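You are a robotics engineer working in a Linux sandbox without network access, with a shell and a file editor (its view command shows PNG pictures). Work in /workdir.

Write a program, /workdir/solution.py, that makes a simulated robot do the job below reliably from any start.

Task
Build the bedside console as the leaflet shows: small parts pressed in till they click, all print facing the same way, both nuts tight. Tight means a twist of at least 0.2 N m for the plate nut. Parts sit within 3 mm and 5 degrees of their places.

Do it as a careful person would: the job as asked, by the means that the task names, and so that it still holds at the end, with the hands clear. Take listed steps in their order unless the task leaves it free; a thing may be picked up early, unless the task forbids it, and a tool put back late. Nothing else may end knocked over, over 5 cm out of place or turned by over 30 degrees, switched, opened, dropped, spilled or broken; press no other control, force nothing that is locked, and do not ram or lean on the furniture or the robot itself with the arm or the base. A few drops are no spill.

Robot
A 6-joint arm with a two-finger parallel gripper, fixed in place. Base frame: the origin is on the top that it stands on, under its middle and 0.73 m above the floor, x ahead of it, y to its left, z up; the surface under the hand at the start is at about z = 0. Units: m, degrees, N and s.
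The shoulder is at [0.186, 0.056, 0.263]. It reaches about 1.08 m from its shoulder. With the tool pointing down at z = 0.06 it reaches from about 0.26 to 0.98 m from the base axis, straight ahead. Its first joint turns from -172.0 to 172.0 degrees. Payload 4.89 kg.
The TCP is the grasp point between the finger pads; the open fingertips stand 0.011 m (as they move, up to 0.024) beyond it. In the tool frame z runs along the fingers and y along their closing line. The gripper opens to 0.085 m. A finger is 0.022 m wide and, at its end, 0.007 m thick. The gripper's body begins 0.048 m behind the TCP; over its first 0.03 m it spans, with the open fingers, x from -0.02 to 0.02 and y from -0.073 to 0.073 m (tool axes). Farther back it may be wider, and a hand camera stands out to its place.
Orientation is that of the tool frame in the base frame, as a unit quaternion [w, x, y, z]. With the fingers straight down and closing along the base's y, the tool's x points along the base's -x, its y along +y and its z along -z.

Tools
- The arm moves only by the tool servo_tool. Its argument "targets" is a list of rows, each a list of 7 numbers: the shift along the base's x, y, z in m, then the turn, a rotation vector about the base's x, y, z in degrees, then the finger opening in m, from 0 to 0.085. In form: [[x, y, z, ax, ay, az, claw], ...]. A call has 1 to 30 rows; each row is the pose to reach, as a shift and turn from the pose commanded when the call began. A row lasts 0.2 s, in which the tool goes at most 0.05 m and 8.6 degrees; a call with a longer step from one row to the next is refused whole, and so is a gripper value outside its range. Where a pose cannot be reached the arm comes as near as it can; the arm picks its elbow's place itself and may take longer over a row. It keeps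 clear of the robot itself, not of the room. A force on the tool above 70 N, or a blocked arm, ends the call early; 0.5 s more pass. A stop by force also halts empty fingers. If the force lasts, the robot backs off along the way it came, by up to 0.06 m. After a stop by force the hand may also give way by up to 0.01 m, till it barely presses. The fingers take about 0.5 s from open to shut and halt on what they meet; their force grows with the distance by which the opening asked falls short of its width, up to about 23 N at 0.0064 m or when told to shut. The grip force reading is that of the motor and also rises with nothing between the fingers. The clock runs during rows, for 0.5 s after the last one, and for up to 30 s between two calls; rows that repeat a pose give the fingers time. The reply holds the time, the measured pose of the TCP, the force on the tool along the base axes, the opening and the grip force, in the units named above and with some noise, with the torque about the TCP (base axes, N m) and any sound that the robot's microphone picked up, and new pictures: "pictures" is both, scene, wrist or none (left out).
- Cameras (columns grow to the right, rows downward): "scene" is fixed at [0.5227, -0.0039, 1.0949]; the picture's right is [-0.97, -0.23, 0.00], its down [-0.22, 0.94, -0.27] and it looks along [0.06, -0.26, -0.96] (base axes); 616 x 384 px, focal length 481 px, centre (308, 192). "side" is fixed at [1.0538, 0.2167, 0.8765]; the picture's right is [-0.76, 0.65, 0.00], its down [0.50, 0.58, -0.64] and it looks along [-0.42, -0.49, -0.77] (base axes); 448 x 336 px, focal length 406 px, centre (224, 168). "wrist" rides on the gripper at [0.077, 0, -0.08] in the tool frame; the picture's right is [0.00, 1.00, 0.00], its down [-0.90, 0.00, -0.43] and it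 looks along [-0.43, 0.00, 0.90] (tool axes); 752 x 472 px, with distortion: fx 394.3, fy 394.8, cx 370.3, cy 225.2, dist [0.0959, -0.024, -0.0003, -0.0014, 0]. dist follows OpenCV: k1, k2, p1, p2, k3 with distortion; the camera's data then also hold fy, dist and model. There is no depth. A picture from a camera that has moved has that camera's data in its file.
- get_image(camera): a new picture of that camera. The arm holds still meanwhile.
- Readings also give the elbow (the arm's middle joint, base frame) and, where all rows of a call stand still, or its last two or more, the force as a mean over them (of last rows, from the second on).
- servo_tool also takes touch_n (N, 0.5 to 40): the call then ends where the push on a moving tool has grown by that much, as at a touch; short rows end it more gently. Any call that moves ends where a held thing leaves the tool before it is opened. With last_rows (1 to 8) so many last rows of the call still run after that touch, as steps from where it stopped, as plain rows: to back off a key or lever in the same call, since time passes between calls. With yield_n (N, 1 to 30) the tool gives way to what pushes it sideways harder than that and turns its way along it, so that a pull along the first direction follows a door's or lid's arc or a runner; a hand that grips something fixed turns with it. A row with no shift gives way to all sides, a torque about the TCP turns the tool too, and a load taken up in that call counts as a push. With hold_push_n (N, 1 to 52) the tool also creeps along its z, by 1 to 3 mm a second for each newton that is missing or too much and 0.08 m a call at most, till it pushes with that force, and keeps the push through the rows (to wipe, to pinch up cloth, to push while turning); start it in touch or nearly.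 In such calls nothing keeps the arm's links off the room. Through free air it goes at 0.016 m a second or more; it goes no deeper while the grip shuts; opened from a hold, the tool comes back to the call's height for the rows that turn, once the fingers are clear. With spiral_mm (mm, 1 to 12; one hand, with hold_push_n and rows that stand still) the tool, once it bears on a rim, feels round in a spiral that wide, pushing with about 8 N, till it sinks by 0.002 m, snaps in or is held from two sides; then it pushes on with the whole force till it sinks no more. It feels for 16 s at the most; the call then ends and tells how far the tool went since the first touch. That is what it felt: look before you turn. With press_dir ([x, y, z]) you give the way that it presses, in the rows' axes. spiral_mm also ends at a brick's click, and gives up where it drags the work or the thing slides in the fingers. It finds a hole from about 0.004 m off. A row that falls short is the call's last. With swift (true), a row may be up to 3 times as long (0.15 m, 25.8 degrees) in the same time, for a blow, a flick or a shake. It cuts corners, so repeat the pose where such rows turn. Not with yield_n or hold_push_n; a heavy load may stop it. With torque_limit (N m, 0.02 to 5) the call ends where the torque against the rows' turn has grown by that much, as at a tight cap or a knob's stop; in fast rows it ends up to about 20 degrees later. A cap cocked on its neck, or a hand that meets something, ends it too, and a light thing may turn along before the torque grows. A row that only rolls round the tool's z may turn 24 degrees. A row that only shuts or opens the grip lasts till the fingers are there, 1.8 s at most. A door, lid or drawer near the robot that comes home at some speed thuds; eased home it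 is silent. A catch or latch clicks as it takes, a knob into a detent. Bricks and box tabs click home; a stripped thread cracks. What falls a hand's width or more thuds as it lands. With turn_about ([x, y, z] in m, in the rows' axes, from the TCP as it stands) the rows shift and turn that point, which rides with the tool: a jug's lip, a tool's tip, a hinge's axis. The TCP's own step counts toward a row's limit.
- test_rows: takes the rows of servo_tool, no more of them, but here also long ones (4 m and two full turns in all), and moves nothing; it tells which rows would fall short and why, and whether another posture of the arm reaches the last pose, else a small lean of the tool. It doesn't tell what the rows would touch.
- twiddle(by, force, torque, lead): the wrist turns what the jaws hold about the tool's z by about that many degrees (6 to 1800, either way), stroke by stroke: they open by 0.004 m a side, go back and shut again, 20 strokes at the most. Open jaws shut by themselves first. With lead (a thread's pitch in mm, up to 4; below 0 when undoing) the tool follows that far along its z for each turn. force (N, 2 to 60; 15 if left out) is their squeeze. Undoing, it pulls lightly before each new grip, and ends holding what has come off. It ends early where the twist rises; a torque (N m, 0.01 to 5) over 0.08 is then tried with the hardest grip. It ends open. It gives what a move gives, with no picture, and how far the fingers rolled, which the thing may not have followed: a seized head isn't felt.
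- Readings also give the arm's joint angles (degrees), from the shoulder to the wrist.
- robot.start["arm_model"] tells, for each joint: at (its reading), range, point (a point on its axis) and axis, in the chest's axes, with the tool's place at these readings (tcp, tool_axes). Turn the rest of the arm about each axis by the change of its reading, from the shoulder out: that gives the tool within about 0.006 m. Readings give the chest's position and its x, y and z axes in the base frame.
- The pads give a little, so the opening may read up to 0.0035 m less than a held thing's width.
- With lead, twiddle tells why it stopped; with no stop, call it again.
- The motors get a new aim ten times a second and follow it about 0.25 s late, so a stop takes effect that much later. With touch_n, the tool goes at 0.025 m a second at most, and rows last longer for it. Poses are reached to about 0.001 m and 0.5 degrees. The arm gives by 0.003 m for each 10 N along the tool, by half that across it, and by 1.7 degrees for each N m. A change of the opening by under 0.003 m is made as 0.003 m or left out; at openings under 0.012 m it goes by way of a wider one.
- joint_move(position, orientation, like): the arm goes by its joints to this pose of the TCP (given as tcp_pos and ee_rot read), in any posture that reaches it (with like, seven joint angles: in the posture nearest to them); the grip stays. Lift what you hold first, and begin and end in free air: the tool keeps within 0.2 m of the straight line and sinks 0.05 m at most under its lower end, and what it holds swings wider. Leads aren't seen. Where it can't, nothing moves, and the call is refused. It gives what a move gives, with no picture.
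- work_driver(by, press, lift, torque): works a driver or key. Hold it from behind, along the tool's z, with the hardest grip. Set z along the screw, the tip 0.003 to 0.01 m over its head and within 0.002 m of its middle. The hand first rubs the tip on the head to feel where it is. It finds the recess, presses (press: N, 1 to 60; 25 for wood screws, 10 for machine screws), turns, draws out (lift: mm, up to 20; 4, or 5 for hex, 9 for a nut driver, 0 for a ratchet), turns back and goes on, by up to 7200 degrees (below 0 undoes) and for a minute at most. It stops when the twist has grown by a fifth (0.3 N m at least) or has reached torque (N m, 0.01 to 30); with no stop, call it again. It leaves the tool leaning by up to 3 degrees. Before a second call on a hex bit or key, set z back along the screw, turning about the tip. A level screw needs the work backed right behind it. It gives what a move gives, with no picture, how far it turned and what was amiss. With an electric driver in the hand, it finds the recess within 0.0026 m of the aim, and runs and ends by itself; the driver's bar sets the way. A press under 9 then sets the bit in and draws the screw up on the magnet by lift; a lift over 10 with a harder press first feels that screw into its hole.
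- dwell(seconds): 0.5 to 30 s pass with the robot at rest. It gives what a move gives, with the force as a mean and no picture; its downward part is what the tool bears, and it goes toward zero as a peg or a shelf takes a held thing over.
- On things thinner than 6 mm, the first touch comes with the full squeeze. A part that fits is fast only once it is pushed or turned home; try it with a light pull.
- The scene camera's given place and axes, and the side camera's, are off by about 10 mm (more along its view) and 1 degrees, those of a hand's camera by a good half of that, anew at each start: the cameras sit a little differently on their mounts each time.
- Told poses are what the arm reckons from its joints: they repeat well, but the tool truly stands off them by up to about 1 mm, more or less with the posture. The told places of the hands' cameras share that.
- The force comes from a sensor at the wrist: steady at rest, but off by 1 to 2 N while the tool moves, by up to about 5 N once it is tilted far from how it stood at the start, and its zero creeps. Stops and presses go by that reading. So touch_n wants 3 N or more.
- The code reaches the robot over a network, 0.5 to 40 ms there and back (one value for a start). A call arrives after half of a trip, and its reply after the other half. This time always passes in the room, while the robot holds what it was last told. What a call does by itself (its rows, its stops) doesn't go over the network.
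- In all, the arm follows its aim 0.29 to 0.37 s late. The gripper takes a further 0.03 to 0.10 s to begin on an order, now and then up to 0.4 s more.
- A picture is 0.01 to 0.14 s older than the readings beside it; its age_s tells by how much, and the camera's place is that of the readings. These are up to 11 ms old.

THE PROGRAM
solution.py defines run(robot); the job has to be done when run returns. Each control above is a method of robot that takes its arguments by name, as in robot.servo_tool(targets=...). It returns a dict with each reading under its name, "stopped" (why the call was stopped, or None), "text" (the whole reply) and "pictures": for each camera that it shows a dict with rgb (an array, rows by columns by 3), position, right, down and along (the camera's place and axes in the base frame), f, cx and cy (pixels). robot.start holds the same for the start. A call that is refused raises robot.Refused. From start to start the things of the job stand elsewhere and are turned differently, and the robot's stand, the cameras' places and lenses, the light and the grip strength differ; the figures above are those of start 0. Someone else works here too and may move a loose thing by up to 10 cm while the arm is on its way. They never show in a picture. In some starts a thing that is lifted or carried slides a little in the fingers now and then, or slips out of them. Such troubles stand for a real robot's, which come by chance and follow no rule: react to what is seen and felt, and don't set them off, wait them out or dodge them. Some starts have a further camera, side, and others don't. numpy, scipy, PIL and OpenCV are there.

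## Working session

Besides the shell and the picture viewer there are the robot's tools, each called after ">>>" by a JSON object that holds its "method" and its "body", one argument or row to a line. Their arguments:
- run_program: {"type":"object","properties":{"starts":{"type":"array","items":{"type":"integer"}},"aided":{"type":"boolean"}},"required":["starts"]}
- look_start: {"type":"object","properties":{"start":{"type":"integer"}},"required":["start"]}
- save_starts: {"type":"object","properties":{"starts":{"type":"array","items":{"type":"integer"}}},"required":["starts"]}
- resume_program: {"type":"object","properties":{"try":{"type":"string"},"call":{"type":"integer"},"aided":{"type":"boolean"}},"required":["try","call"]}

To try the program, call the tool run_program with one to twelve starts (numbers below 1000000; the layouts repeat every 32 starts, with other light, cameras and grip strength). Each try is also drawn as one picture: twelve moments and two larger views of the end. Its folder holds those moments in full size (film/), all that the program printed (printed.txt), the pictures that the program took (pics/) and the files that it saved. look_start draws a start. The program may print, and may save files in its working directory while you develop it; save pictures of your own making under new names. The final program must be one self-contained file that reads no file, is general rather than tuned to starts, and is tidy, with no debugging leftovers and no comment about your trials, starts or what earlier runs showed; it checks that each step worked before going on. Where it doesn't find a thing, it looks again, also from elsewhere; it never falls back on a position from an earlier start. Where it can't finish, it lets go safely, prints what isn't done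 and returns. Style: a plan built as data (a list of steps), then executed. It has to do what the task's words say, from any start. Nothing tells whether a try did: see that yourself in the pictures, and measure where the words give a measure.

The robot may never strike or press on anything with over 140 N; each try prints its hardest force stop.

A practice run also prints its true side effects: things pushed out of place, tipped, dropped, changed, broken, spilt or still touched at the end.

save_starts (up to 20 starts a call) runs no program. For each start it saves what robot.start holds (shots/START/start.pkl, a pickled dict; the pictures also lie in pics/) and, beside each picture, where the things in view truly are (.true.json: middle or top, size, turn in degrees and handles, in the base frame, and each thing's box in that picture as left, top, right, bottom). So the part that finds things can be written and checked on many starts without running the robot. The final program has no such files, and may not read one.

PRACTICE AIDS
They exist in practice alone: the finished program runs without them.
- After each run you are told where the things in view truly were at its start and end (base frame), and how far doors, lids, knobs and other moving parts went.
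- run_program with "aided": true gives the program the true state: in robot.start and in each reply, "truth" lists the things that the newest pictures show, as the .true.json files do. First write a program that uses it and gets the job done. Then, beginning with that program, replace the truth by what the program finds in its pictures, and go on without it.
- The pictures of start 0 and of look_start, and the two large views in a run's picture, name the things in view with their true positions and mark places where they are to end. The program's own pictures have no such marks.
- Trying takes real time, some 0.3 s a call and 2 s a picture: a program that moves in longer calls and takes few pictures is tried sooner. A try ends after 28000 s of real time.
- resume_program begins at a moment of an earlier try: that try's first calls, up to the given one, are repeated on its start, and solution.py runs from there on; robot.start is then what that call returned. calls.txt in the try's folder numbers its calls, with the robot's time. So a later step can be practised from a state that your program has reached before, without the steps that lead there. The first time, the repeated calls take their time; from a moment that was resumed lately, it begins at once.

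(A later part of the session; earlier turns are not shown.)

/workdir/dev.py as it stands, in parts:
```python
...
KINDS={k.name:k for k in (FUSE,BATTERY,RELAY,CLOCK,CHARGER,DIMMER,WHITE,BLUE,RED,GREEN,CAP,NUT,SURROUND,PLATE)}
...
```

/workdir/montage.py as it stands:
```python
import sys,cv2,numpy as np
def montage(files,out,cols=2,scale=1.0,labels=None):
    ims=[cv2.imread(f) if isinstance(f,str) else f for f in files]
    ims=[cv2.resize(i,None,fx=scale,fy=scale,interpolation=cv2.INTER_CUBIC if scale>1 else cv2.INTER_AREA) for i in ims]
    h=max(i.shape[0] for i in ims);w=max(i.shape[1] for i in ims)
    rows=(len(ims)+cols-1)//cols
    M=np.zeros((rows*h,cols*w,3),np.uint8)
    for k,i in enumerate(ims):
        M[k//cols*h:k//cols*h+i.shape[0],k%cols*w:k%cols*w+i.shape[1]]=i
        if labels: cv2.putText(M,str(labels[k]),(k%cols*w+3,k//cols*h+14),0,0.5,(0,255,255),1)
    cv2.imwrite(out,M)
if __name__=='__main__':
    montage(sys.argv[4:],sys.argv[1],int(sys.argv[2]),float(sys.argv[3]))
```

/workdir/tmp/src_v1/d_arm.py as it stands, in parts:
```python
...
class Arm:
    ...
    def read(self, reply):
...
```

```bash
cd /workdir; awk '/def press_in/,/^import pickle/' runs/013_start1/solution.py; grep -v -E '^(clock|tcp_pos|ee_rot|contact_force|mean force|torque|grip_width|grasp_force|joint|elbow|chest|fingers rolled|strokes)' runs/011_start1/printed.txt | cut -c1-250 | sed -n 1,110p
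```

```text
    def press_in(self, final):
        """Presses the held part home till it clicks."""
        part = self.held
        self.line_up(final, 0.013)
        self.arm.sounds = ""
        self.arm.push(28, spiral_mm=3)
        clicked = bool(self.arm.sounds)
        self.release()
        if not clicked:
            raise Trouble("it did not click")
        part.pose, part.mounted = final, True

    def depth_left(self, final):
        """How far the held part still stands over its final pose."""
        return (self.arm.pose @ inverse(self.grip.pose))[2, 3] - final[2, 3]

    def lay_on(self, final):
        """Lowers the held part over what stands on the chassis till it rests on its seat."""
        part = self.held
        self.line_up(final, (STUD_TOP + 9) * MM + self.bench.chassis[2, 3] - final[2, 3])
        self.arm.feel(raised(final, -0.004) @ self.grip.pose, 5)
        print('depth left', self.depth_left(final), self.arm.force, self.arm.reply['torque'])
        self.arm.picture()
        self.release()
        part.pose, part.mounted = final, True

    def screw_on(self, final):
        part = self.held
        self.line_up(final, 0.018)
        print(self.arm.push(8, spiral_mm=3))
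        print('depth left', self.depth_left(final), self.arm.force, self.arm.reply['torque'])
        for _ in range(2):
            reply = self.arm.read(self.arm.robot.twiddle(by=1800, force=15, torque=0.3, lead=1.5))
            print(reply['text'])
            self.arm.aim = self.arm.pose
            print('depth left', self.depth_left(final))
            self.arm.opening = self.arm.width
            self.arm.picture()
        self.release(0.01)
        part.pose, part.mounted = final, True


import pickle, time, base64
explored 107.9 29 124 lost []
== fuse 87
   #97 servo {'touch_n': 4} t 153.2 z 0.0327 F [1.2, 0.6, 0.2] w 0.0187 stopped in row 5: the force on the tool changed by as much as was asked; c.p. now lies on the row's line, as far along as the tool got
fuse # 108 taken ([-1.2, -1.8, -1.8], -0.6, 0) [-0.0, 0.0, 36.6, 0.0, 180.0, 0.0] 0.0094
   #115 servo {'hold_push_n': 28, 'spiral_mm': 3} t 183.4 z 0.0495 F [1.5, 0.2, 1.9] w 0.009 went: [-0.0018, 0.0018, -0.0059] | heard: snap | stopped in row 1: it sank and bears again, or is held from two sides; c.p. is now the measured one
   after ([-0.5, -0.8, -0.8], -1.0, 1)
== block battery 121
   #132 servo {'touch_n': 4} t 210.7 z 0.029 F [1.2, 0.3, 0.1] w 0.046 stopped in row 5: the force on the tool changed by as much as was asked; c.p. now lies on the row's line, as far along as the tool got
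block battery # 142 taken ([-0.7, -1.3, -1.3], -0.9, 0) [-0.0, 0.0, 35.2, 0.0, 180.0, 0.0] 0.0261
   #153 servo {'hold_push_n': 28, 'spiral_mm': 3} t 245.6 z 0.0478 F [1.3, 0.1, 1.6] w 0.0261 went: [-0.0002, 0.0001, -0.0088] | heard: snap | stopped in row 1: it sank and bears again, or is held from two sides; c.p. is now the measured one
   after ([-0.5, -0.8, -1.3], 0.0, 0)
== relay 159
TROUBLE relay the fingers did not close on the part as they should
relay # 185 taken ([-1.0, -1.2, -1.3], 2.4, 0) [0.0, -0.0, 36.0, 180.0, -0.0, -0.0] 0.0281
   #191 servo {'hold_push_n': 28, 'spiral_mm': 3} t 306.9 z 0.0501 F [1.1, 0.8, 1.3] w 0.0281 went: [-0.0004, 0.0012, -0.0057] | heard: snap | stopped in row 1: it sank and bears again, or is held from two sides; c.p. is now the measured one
   after ([0.5, -1.8, -1.3], 0.0, 1)
== relay 197
relay # 206 taken ([-1.2, -0.9, -1.3], -0.8, 0) [-0.0, 0.0, 36.0, 0.0, 180.0, 0.0] 0.0281
   #212 servo {'hold_push_n': 28, 'spiral_mm': 3} t 342.0 z 0.05 F [0.5, 0.4, 2.6] w 0.0281 went: [-0.0008, 0.0009, -0.0066] | heard: snap | stopped in row 1: it sank and bears again, or is held from two sides; c.p. is now the measured one
   after ([-0.5, -0.8, -1.3], 0.0, 0)
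== clock module 218
   #235 servo {'hold_push_n': 28, 'spiral_mm': 3} t 380.7 z 0.0526 F [1.6, -0.8, 0.7] w 0.032 went: [0.0003, 0.0006, -0.0014] | heard: snap | stopped in row 1: it sank and bears again, or is held from two sides; c.p. is now the measured one
   after ([-0.5, -0.7, -1.3], 0.0, 0)
== charging module 240
charging module # 248 taken ([-1.2, -0.9, -1.3], -0.3, 0) [0.0, -0.0, 37.6, 180.0, -0.0, -0.0] 0.032
   #255 servo {'hold_push_n': 28, 'spiral_mm': 3} t 413.2 z 0.0514 F [0.8, 0.7, 2.2] w 0.032 went: [0.0003, 0.0003, -0.0062] | heard: snap | stopped in row 1: it sank and bears again, or is held from two sides; c.p. is now the measured one
   after ([-0.5, -0.7, -1.3], 0.0, 0)
== white switch 261
white switch # 268 taken ([-1.4, -1.2, -1.3], 0.7, 0) [0.0, -0.0, 37.2, 180.0, -0.0, -0.0] 0.0359
   #275 servo {'hold_push_n': 28, 'spiral_mm': 3} t 454.1 z 0.0511 F [1.1, 0.7, 2.3] w 0.0359 went: [0.0005, 0.0003, -0.0068] | heard: snap | stopped in row 1: it sank and bears again, or is held from two sides; c.p. is now the measured one
   after ([-0.5, -0.7, -1.3], -1.0, 0)
== blue switch 281
blue switch # 289 taken ([-0.6, -0.8, -1.3], 0.7, 0) [-0.0, 0.0, 37.2, 0.0, 180.0, 0.0] 0.0359
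   #300 servo {'hold_push_n': 28, 'spiral_mm': 3} t 497.4 z 0.0504 F [0.8, 1.5, 1.5] w 0.0359 went: [-0.0002, 0.0001, -0.0063] | heard: snap | stopped in row 1: it sank and bears again, or is held from two sides; c.p. is now the measured one
   after ([-0.5, -0.7, -1.3], 0.0, 0)
== red switch 306
red switch # 314 taken ([-0.7, -0.5, -1.3], -0.0, 0) [0.0, -0.0, 37.2, 180.0, -0.0, -0.0] 0.0359
   #321 servo {'hold_push_n': 28, 'spiral_mm': 3} t 540.0 z 0.0521 F [1.0, 1.2, 2.5] w 0.0359 went: [-0.0003, 0.0001, -0.0068] | heard: snap | stopped in row 1: it sank and bears again, or is held from two sides; c.p. is now the measured one
   after ([-0.5, -0.7, -1.3], -1.0, 0)
== green switch 326
green switch # 334 taken ([-1.1, -1.4, -1.3], -0.6, 0) [0.0, -0.0, 37.2, 180.0, -0.0, -0.0] 0.0359
   #345 servo {'hold_push_n': 28, 'spiral_mm': 3} t 579.6 z 0.0515 F [-0.2, 1.3, 1.6] w 0.0359 went: [0.0004, 0.0001, -0.006] | heard: snap | stopped in row 1: it sank and bears again, or is held from two sides; c.p. is now the measured one
   after ([-0.5, -0.8, -1.3], 0.0, 0)
== dimmer module 351
dimmer module # 359 taken ([-0.6, -1.1, -1.3], -0.9, 0) [-0.0, 0.0, 37.2, 0.0, 180.0, 0.0] 0.0359
   #366 servo {'hold_push_n': 28, 'spiral_mm': 3} t 615.0 z 0.0509 F [0.8, 1.7, 0.5] w 0.0359 went: [-0.0006, 0.0001, -0.0068] | heard: snap | stopped in row 1: it sank and bears again, or is held from two sides; c.p. is now the measured one
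   after ([-0.5, -0.8, -1.3], 0.0, 0)
== teak surround 372
teak surround # 379 taken ([-0.5, -0.4, -1.3], -0.3, 0) [-0.0, -63.3, 38.6, 0.0, 180.0, 0.0] 0.0101
   #386 servo {'touch_n': 5} t 647.4 z 0.0528 F [0.4, 1.8, 0.5] w 0.0101 stopped in row 14: the force on the tool changed by as much as was asked; c.p. now lies on the row's line, as far along as the tool got
depth left -0.0002516391482130075 [0.4 1.8 0.5] [-0.17, -0.01, -0.05]
   after ([0.5, 0.2, -1.3], 0.0, 0)
== face plate 391
face plate # 398 taken ([-0.5, -1.1, -1.3], -0.1, 0) [-0.0, 2.0, 32.5, 0.0, 180.0, 0.0] 0.0082
   #405 servo {'touch_n': 5} t 676.8 z 0.0751 F [0.8, 0.8, -1.7] w 0.0082 stopped in row 7: the force on the tool changed by as much as was asked; c.p. now lies on the row's line, as far along as the tool got
depth left 0.001824451137590756 [ 0.8  0.8 -1.7] [-0.08, 0.21, 0.03]
   after ([-0.5, 0.2, -3.3], 0.0, 1)
== dimmer cap 410
dimmer cap # 417 taken ([-0.5, -1.0, -1.8], 0.0, 0) [0.0, -0.0, 29.8, 155.9, -90.0, -0.0] 0.0296
   #423 servo {'hold_push_n': 28, 'spiral_mm': 3} t 708.6 z 0.0728 F [0.1, 2.1, 1.2] w 0.0296 went: [-0.0003, -0.0005, -0.0029] | heard: snap | stopped in row 1: it sank and bears again, or is held from two sides; c.p. is now the measured one
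   after ([-0.5, -0.8, 1.2], 0.0, 0)
== plate nut 429
   #439 servo {'touch_n': 4} t 731.2 z 0.0303 F [0.3, 1.3, 1.0] w 0.0269 stopped in row 5: the force on the tool changed by as much as was asked; c.p. now lies on the row's line, as far along as the tool got
plate nut # 449 taken ([-1.0, -0.8, -1.3], 0.3, 0) [-0.0, -0.0, 33.1, 90.0, -155.9, 0.0] 0.0269
   #456 servo {'hold_push_n': 8, 'spiral_mm': 3} t 759.7 z 0.084 F [1.6, 0.8, 0.4] w 0.0269 went: [-0.0002, 0.0, -0.0005] | stopped in row 1: it sank and bears again, or is held from two sides; c.p. is now the measured one
the tool went since the first touch: [-0.0002, 0.0, -0.0005]
stopped in row 1: it sank and bears again, or is held from two sides; the commanded pose is now the measured one
depth left 0.008455559840552775 [-0.3  1.4 -0.4] [-0.2, -0.03, 0.02]
   #458 twidd {'by': 1800, 'force': 15, 'torque': 0.3, 'lead': 1.5} t 824.9 z 0.0825 F [1.2, 1.3, 0.4] w 0.041 fingers rolled: 1010.0 | strokes: 7
depth left 0.0056544339266436094
   #460 twidd {'by': 1800, 'force': 15, 'torque': 0.3, 'lead': 1.5} t 886.9 z 0.0787 F [0.5, 1.0, -0.1] w 0.041 fingers rolled: 900.0 | strokes: 6
depth left 0.0018542354194072685
   after ([0.0, -0.7, -2.3], 0.0, 0)
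== plate nut 465
plate nut # 473 taken ([-0.3, -0.4, -1.3], -0.3, 0) [0.0, -0.0, 33.1, 155.9, -90.0, -0.0] 0.0265
   #483 servo {'hold_push_n': 8, 'spiral_mm': 3} t 925.9 z 0.0837 F [-0.2, 1.3, -0.2] w 0.0261 went: [-0.0003, 0.0002, -0.0007] | stopped in row 1: it sank and bears again, or is held from two sides; c.p. is now the measured one
the tool went since the first touch: [-0.0003, 0.0002, -0.0007]
stopped in row 1: it sank and bears again, or is held from two sides; the commanded pose is now the measured one
depth left 0.008554832415017248 [ 0.1  1.4 -1.3] [-0.2, 0.0, 0.01]
   #485 twidd {'by': 1800, 'force': 15, 'torque': 0.3, 'lead': 1.5} t 991.9 z 0.0801 F [0.4, 0.9, 0.1] w 0.0398 fingers rolled: 1090.0 | strokes: 7
depth left 0.0032564219132406383
   #487 twidd {'by': 1800, 'force': 15, 'torque': 0.3, 'lead': 1.5} t 1055.3 z 0.0762 F [0.6, 0.8, 0.5] w 0.0398 fingers rolled: 900.0 | strokes: 6
depth left -0.0006466252386391549
   after ([1.0, -1.8, -2.3], 0.0, 0)
calls 492 1061.0 975
```

```bash
cd /workdir; ls runs/011_start1/film runs/014_start1; cat runs/014_start1/printed.txt | cut -c1-200 | tail -40; cat tmp/t19.py; cat tmp/x_topple.py
```

```text
runs/011_start1/film:
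00_0s.png
01_35s.png
02_59s.png
03_97s.png
04_174s.png
05_220s.png
06_311s.png
07_386s.png
08_540s.png
09_746s.png
10_887s.png
11_1061s.png

runs/014_start1:
calls.txt
film
film.png
out.pkl
pics
printed.txt
solution.py
   #185 servo {'touch_n': 4} t 278.7 z 0.0254 F [2.9, 0.5, 1.7] w 0.0218 stopped in row 7: the force on the tool changed by as much as was asked; c.p. now lies on the row's line, as far along as the t
moved True 19
red switch rest3 202 4 [([0.6, -0.177, 0.018], 175.0, 90)] [ 0.599 -0.181  0.017]
   #212 servo {'touch_n': 4} t 323.4 z 0.0368 F [2.5, 1.4, 1.5] w 0.0218 stopped in row 7: the force on the tool changed by as much as was asked; c.p. now lies on the row's line, as far along as the t
moved True 15
red switch rest5 229 4 [([0.6, -0.209, 0.016], 175.0, 171)] [ 0.599 -0.211  0.02 ]
dimmer cap rest0 244 4 [([0.433, 0.058, 0.009], 97.0, 0)] [ 0.435 -0.04   0.007]
TROUBLE dimmer cap the fingers did not close on it as they should
plate nut rest0 269 4 [([0.127, -0.3, 0.01], -114.0, 0), ([0.226, -0.525, 0.01], -69.0, 0)] [ 0.225 -0.525  0.006]
   #280 servo {'touch_n': 4} t 428.4 z 0.0235 F [0.4, 1.0, 2.5] w 0.0261 stopped in row 7: the force on the tool changed by as much as was asked; c.p. now lies on the row's line, as far along as the t
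moved True 24
plate nut rest1 296 4 [([0.127, -0.3, 0.01], -114.0, 0), ([0.243, -0.451, 0.013], 94.0, 90)] [ 0.24  -0.451  0.012]
moved False 0
relay rest0 311 4 [([0.562, -0.477, 0.012], -148.0, 0), ([0.478, -0.437, 0.012], -83.0, 0)] [ 0.477 -0.438  0.01 ]
   #323 servo {'touch_n': 4} t 498.7 z 0.0242 F [0.8, 1.3, 1.1] w 0.0281 stopped in row 7: the force on the tool changed by as much as was asked; c.p. now lies on the row's line, as far along as the t
moved True 20
relay rest1 340 4 [([0.562, -0.477, 0.012], -148.0, 0), ([0.478, -0.451, 0.01], 9.0, 90)] [ 0.48  -0.451  0.008]
   #350 servo {'touch_n': 4} t 542.1 z 0.0261 F [0.3, 0.7, 1.4] w 0.0281 stopped in row 7: the force on the tool changed by as much as was asked; c.p. now lies on the row's line, as far along as the t
moved True 18
relay rest5 367 4 [([0.562, -0.477, 0.012], -148.0, 0), ([0.479, -0.451, 0.012], 9.0, 180)] [ 0.48  -0.451  0.011]
moved False 0
fuse rest0 381 4 [([0.99, -0.378, 0.012], 69.0, 0)] [ 0.99  -0.378  0.01 ]
moved False 0
moved False 0
block battery rest0 394 4 [([0.99, -0.305, 0.009], -75.0, 0)] [ 0.989 -0.306  0.007]
TROUBLE block battery there is no way to carry it
   #416 servo {'touch_n': 4} t 635.5 z 0.0231 F [1.8, 1.2, 1.6] w 0.0601 stopped in row 7: the force on the tool changed by as much as was asked; c.p. now lies on the row's line, as far along as the t
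moved True 20
clock module rest3 434 4 [([0.81, -0.15, 0.016], 174.0, 90)] [ 0.809 -0.151  0.015]
   #450 servo {'touch_n': 4} t 691.7 z 0.036 F [1.8, 1.4, 1.3] w 0.0601 stopped in row 7: the force on the tool changed by as much as was asked; c.p. now lies on the row's line, as far along as the to
moved True 20
clock module rest5 468 4 [([0.81, -0.15, 0.018], 174.0, 180)] [ 0.809 -0.151  0.017]
moved False 0
   #480 servo {'touch_n': 4} t 751.3 z 0.0309 F [0.7, 1.2, 2.1] w 0.0218 stopped in row 7: the force on the tool changed by as much as was asked; c.p. now lies on the row's line, as far along as the t
   #493 servo {'touch_n': 4} t 772.7 z 0.0338 F [1.1, 1.0, 1.8] w 0.0218 stopped in row 7: the force on the tool changed by as much as was asked; c.p. now lies on the row's line, as far along as the t
moved True 37
charging module rest5 510 4 [([0.631, -0.451, 0.018], 104.0, 180)] [ 0.63  -0.451  0.017]
   #523 servo {'touch_n': 4} t 826.3 z 0.0217 F [2.0, 0.9, 1.5] w 0.0359 stopped in row 7: the force on the tool changed by as much as was asked; c.p. now lies on the row's line, as far along as the t
moved True 27
white switch rest2 542 4 [([0.749, -0.029, 0.011], 108.0, 90)] [ 0.749 -0.031  0.01 ]
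exec(open('/workdir/dev.py').read())
D=loadrun(sys.argv[1]); ims=[]; half=62
for r in D['out']:
    if 'pose' not in r or not any(a in r['tag'] for a in sys.argv[2:]): continue
    K=KINDS[r['tag'][:-6]]; s=mkshot(r,D['mount']); t=min([t for t in r['truth'] if t['name']==K.name],key=lambda t:np.linalg.norm(r['pose'][:3,3]-t['centre']))
    c=s.project(np.array(t['centre'])).astype(int); h=half if K is not CLOCK else 90
    im=cv2.copyMakeBorder(gam(s.rgb),h,h,h,h,0); c=np.clip(c,0,[751,471]); im=cv2.resize(im[c[1]:c[1]+2*h,c[0]:c[0]+2*h],(190,190),interpolation=cv2.INTER_CUBIC); ims.append(im)
montage(ims,'tmp/m1.png',8)
KS=[FUSE,BATTERY,RELAY,RELAY,CLOCK,CHARGER,WHITE,BLUE,RED,GREEN,DIMMER,SURROUND,PLATE,CAP,NUT,NUT]
def run(robot):
    spy=Spy(robot,RESUME[0]); arm=Arm(spy); bench=Bench(arm,KS); w=Hand(arm,bench); restore(bench,RESUME[1]); seat=bench.chassis
    old=bench.review
    def review(part,shot):
        if tilt_of(part.pose)<3:
            m,p=examine(part.kind,part.pose,[shot],bench.white,[])
            if not part.kind.symmetry: p=frame(*p[:3,3],yaw_of(part.pose))
            p[2,3]=bench.chassis[2,3]; part.pose=p
    bench.review=review
    def photos(part,tag):
        spy.tag=part.kind.name+' '+tag; n=len(OUT); arm.set_fingers(0.085); c=apply(part.pose,part.kind.centre)
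        for turn in (0,90,-90,170): bench.look_at(c,0.07,turn,15)
        for r in OUT[n:]: r['pose']=part.pose.copy()
        print(spy.tag,spy.n,len(OUT)-n,[(t['centre'],t['yaw'],t['tilt']) for t in spy.truth if t['name']==part.kind.name],c.round(3)); spy.tag=''
    try:
        for i,seq in ((10,(0,1,5)),(8,(0,3,5)),(13,(0,1,5)),(15,(0,1,5)),(2,(0,1,5)),(0,(3,0,5)),(1,(3,0,5)),(4,(3,5)),(5,(1,5)),(6,(2,))):
            part=bench.parts[i]; R=list(part.kind.rests())
            try:
                for j in seq:
                    if j==0 and tilt_of(part.pose)<3: photos(part,'rest0'); continue
                    t=time.time(); ok=False
                    if j==5 and tilt_of(part.pose)<3: w.move_aside(part,seat,[R[1],R[3]])
                    w.ways_to_mount=lambda *a:True
                    ok=w.move_aside(part,seat,[R[j]]); print('moved',ok,round(time.time()-t))
                    if ok: photos(part,'rest%d'%j)
            except Trouble as e:
                print('TROUBLE',part.kind.name,e); w.held=None; arm.set_fingers(0.085); arm.go(raised(arm.aim,0.06))
                if part.pose is None: part.pose=part.last_seen
    finally: save(bench)
```

```bash
cd /workdir; sed -n '/^class Kind/,$p' tmp/src_v1/b_kit.py | grep -n -E 'Kind\(|switch\(' | cut -c1-170; python3 - <<'E'
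exec(open('/workdir/dev.py').read())
for k in KINDS.values():
    top=k.skin[k.skin[:,5]>0.9]; c,n=np.unique(top[:,6:9],axis=0,return_counts=True); print(k.name,len(k.edges),len(k.skin),[(tuple(a),b) for a,b in zip(c.tolist(),n)])
E
```

```text
36:def switch(name, colour):
38:    return Kind(name, (22, 36, 38), 33, colour, module(22, 36, 32.3) + rim(rocker, 3), 14,
69:FUSE = Kind("fuse", (19, 9, 23), 22, (0.88, 0.56, 1.2),
71:BATTERY = Kind("block battery", (46, 26, 18), 17, (1.28, 1.09, 0.35),
73:RELAY = Kind("relay", (19, 28, 24), 23, (1.2, 0.7, 0.28),
75:CLOCK = Kind("clock module", (60, 32, 36), 35, (0.65, 0.73, 0.72),
78:CHARGER = Kind("charging module", (22, 32, 36), 35, (1.05, 1.07, 1.2),
81:DIMMER = Kind("dimmer module", (36, 36, 44), 32, (1.3, 1.35, 1.6), module(36, 36, 32.3), 14, 90,
83:WHITE = switch("white switch", (1.25, 1.28, 1.45))
84:BLUE = switch("blue switch", (0.42, 0.7, 1.42))
85:RED = switch("red switch", (1.16, 0.46, 0.52))
86:GREEN = switch("green switch", (0.46, 0.91, 0.62))
87:CAP = Kind("dimmer cap", (30, 30, 17), 16, (1.15, 1.02, 0.6),
89:NUT = Kind("plate nut", (27, 27, 20), 15, (0.85, 0.73, 0.37),
91:SURROUND = Kind("teak surround", (300, 136, 26), 25, (0.77, 0.5, 0.25),
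95:PLATE = Kind("face plate", (300, 136, 24), 3, (0.95, 0.9, 0.5),
fuse 106 50 [((0.55, 0.25, 0.7), np.int64(9))]
block battery 196 34 [((1.0, 0.85, 0.25), np.int64(9))]
relay 162 50 [((0.9, 0.45, 0.12), np.int64(9))]
clock module 320 37 [((0.22, 0.24, 0.27), np.int64(3)), ((0.65, 0.73, 0.65), np.int64(9))]
charging module 192 46 [((0.17, 0.18, 0.19), np.int64(18)), ((1.0, 1.0, 1.05), np.int64(3))]
dimmer module 260 50 [((0.6, 0.6, 0.6), np.int64(9)), ((1.0, 1.0, 1.05), np.int64(8))]
white switch 250 59 [((1.0, 1.0, 1.05), np.int64(18))]
blue switch 250 59 [((0.25, 0.45, 1.0), np.int64(9)), ((1.0, 1.0, 1.05), np.int64(9))]
red switch 250 59 [((0.9, 0.25, 0.25), np.int64(9)), ((1.0, 1.0, 1.05), np.int64(9))]
green switch 250 59 [((0.25, 0.7, 0.4), np.int64(9)), ((1.0, 1.0, 1.05), np.int64(9))]
dimmer cap 192 42 [((1.05, 0.9, 0.45), np.int64(9))]
plate nut 216 66 [((0.7, 0.58, 0.22), np.int64(9))]
teak surround 336 54 [((0.77, 0.5, 0.25), np.int64(54))]
face plate 430 52 [((0.95, 0.9, 0.5), np.int64(52))]
```

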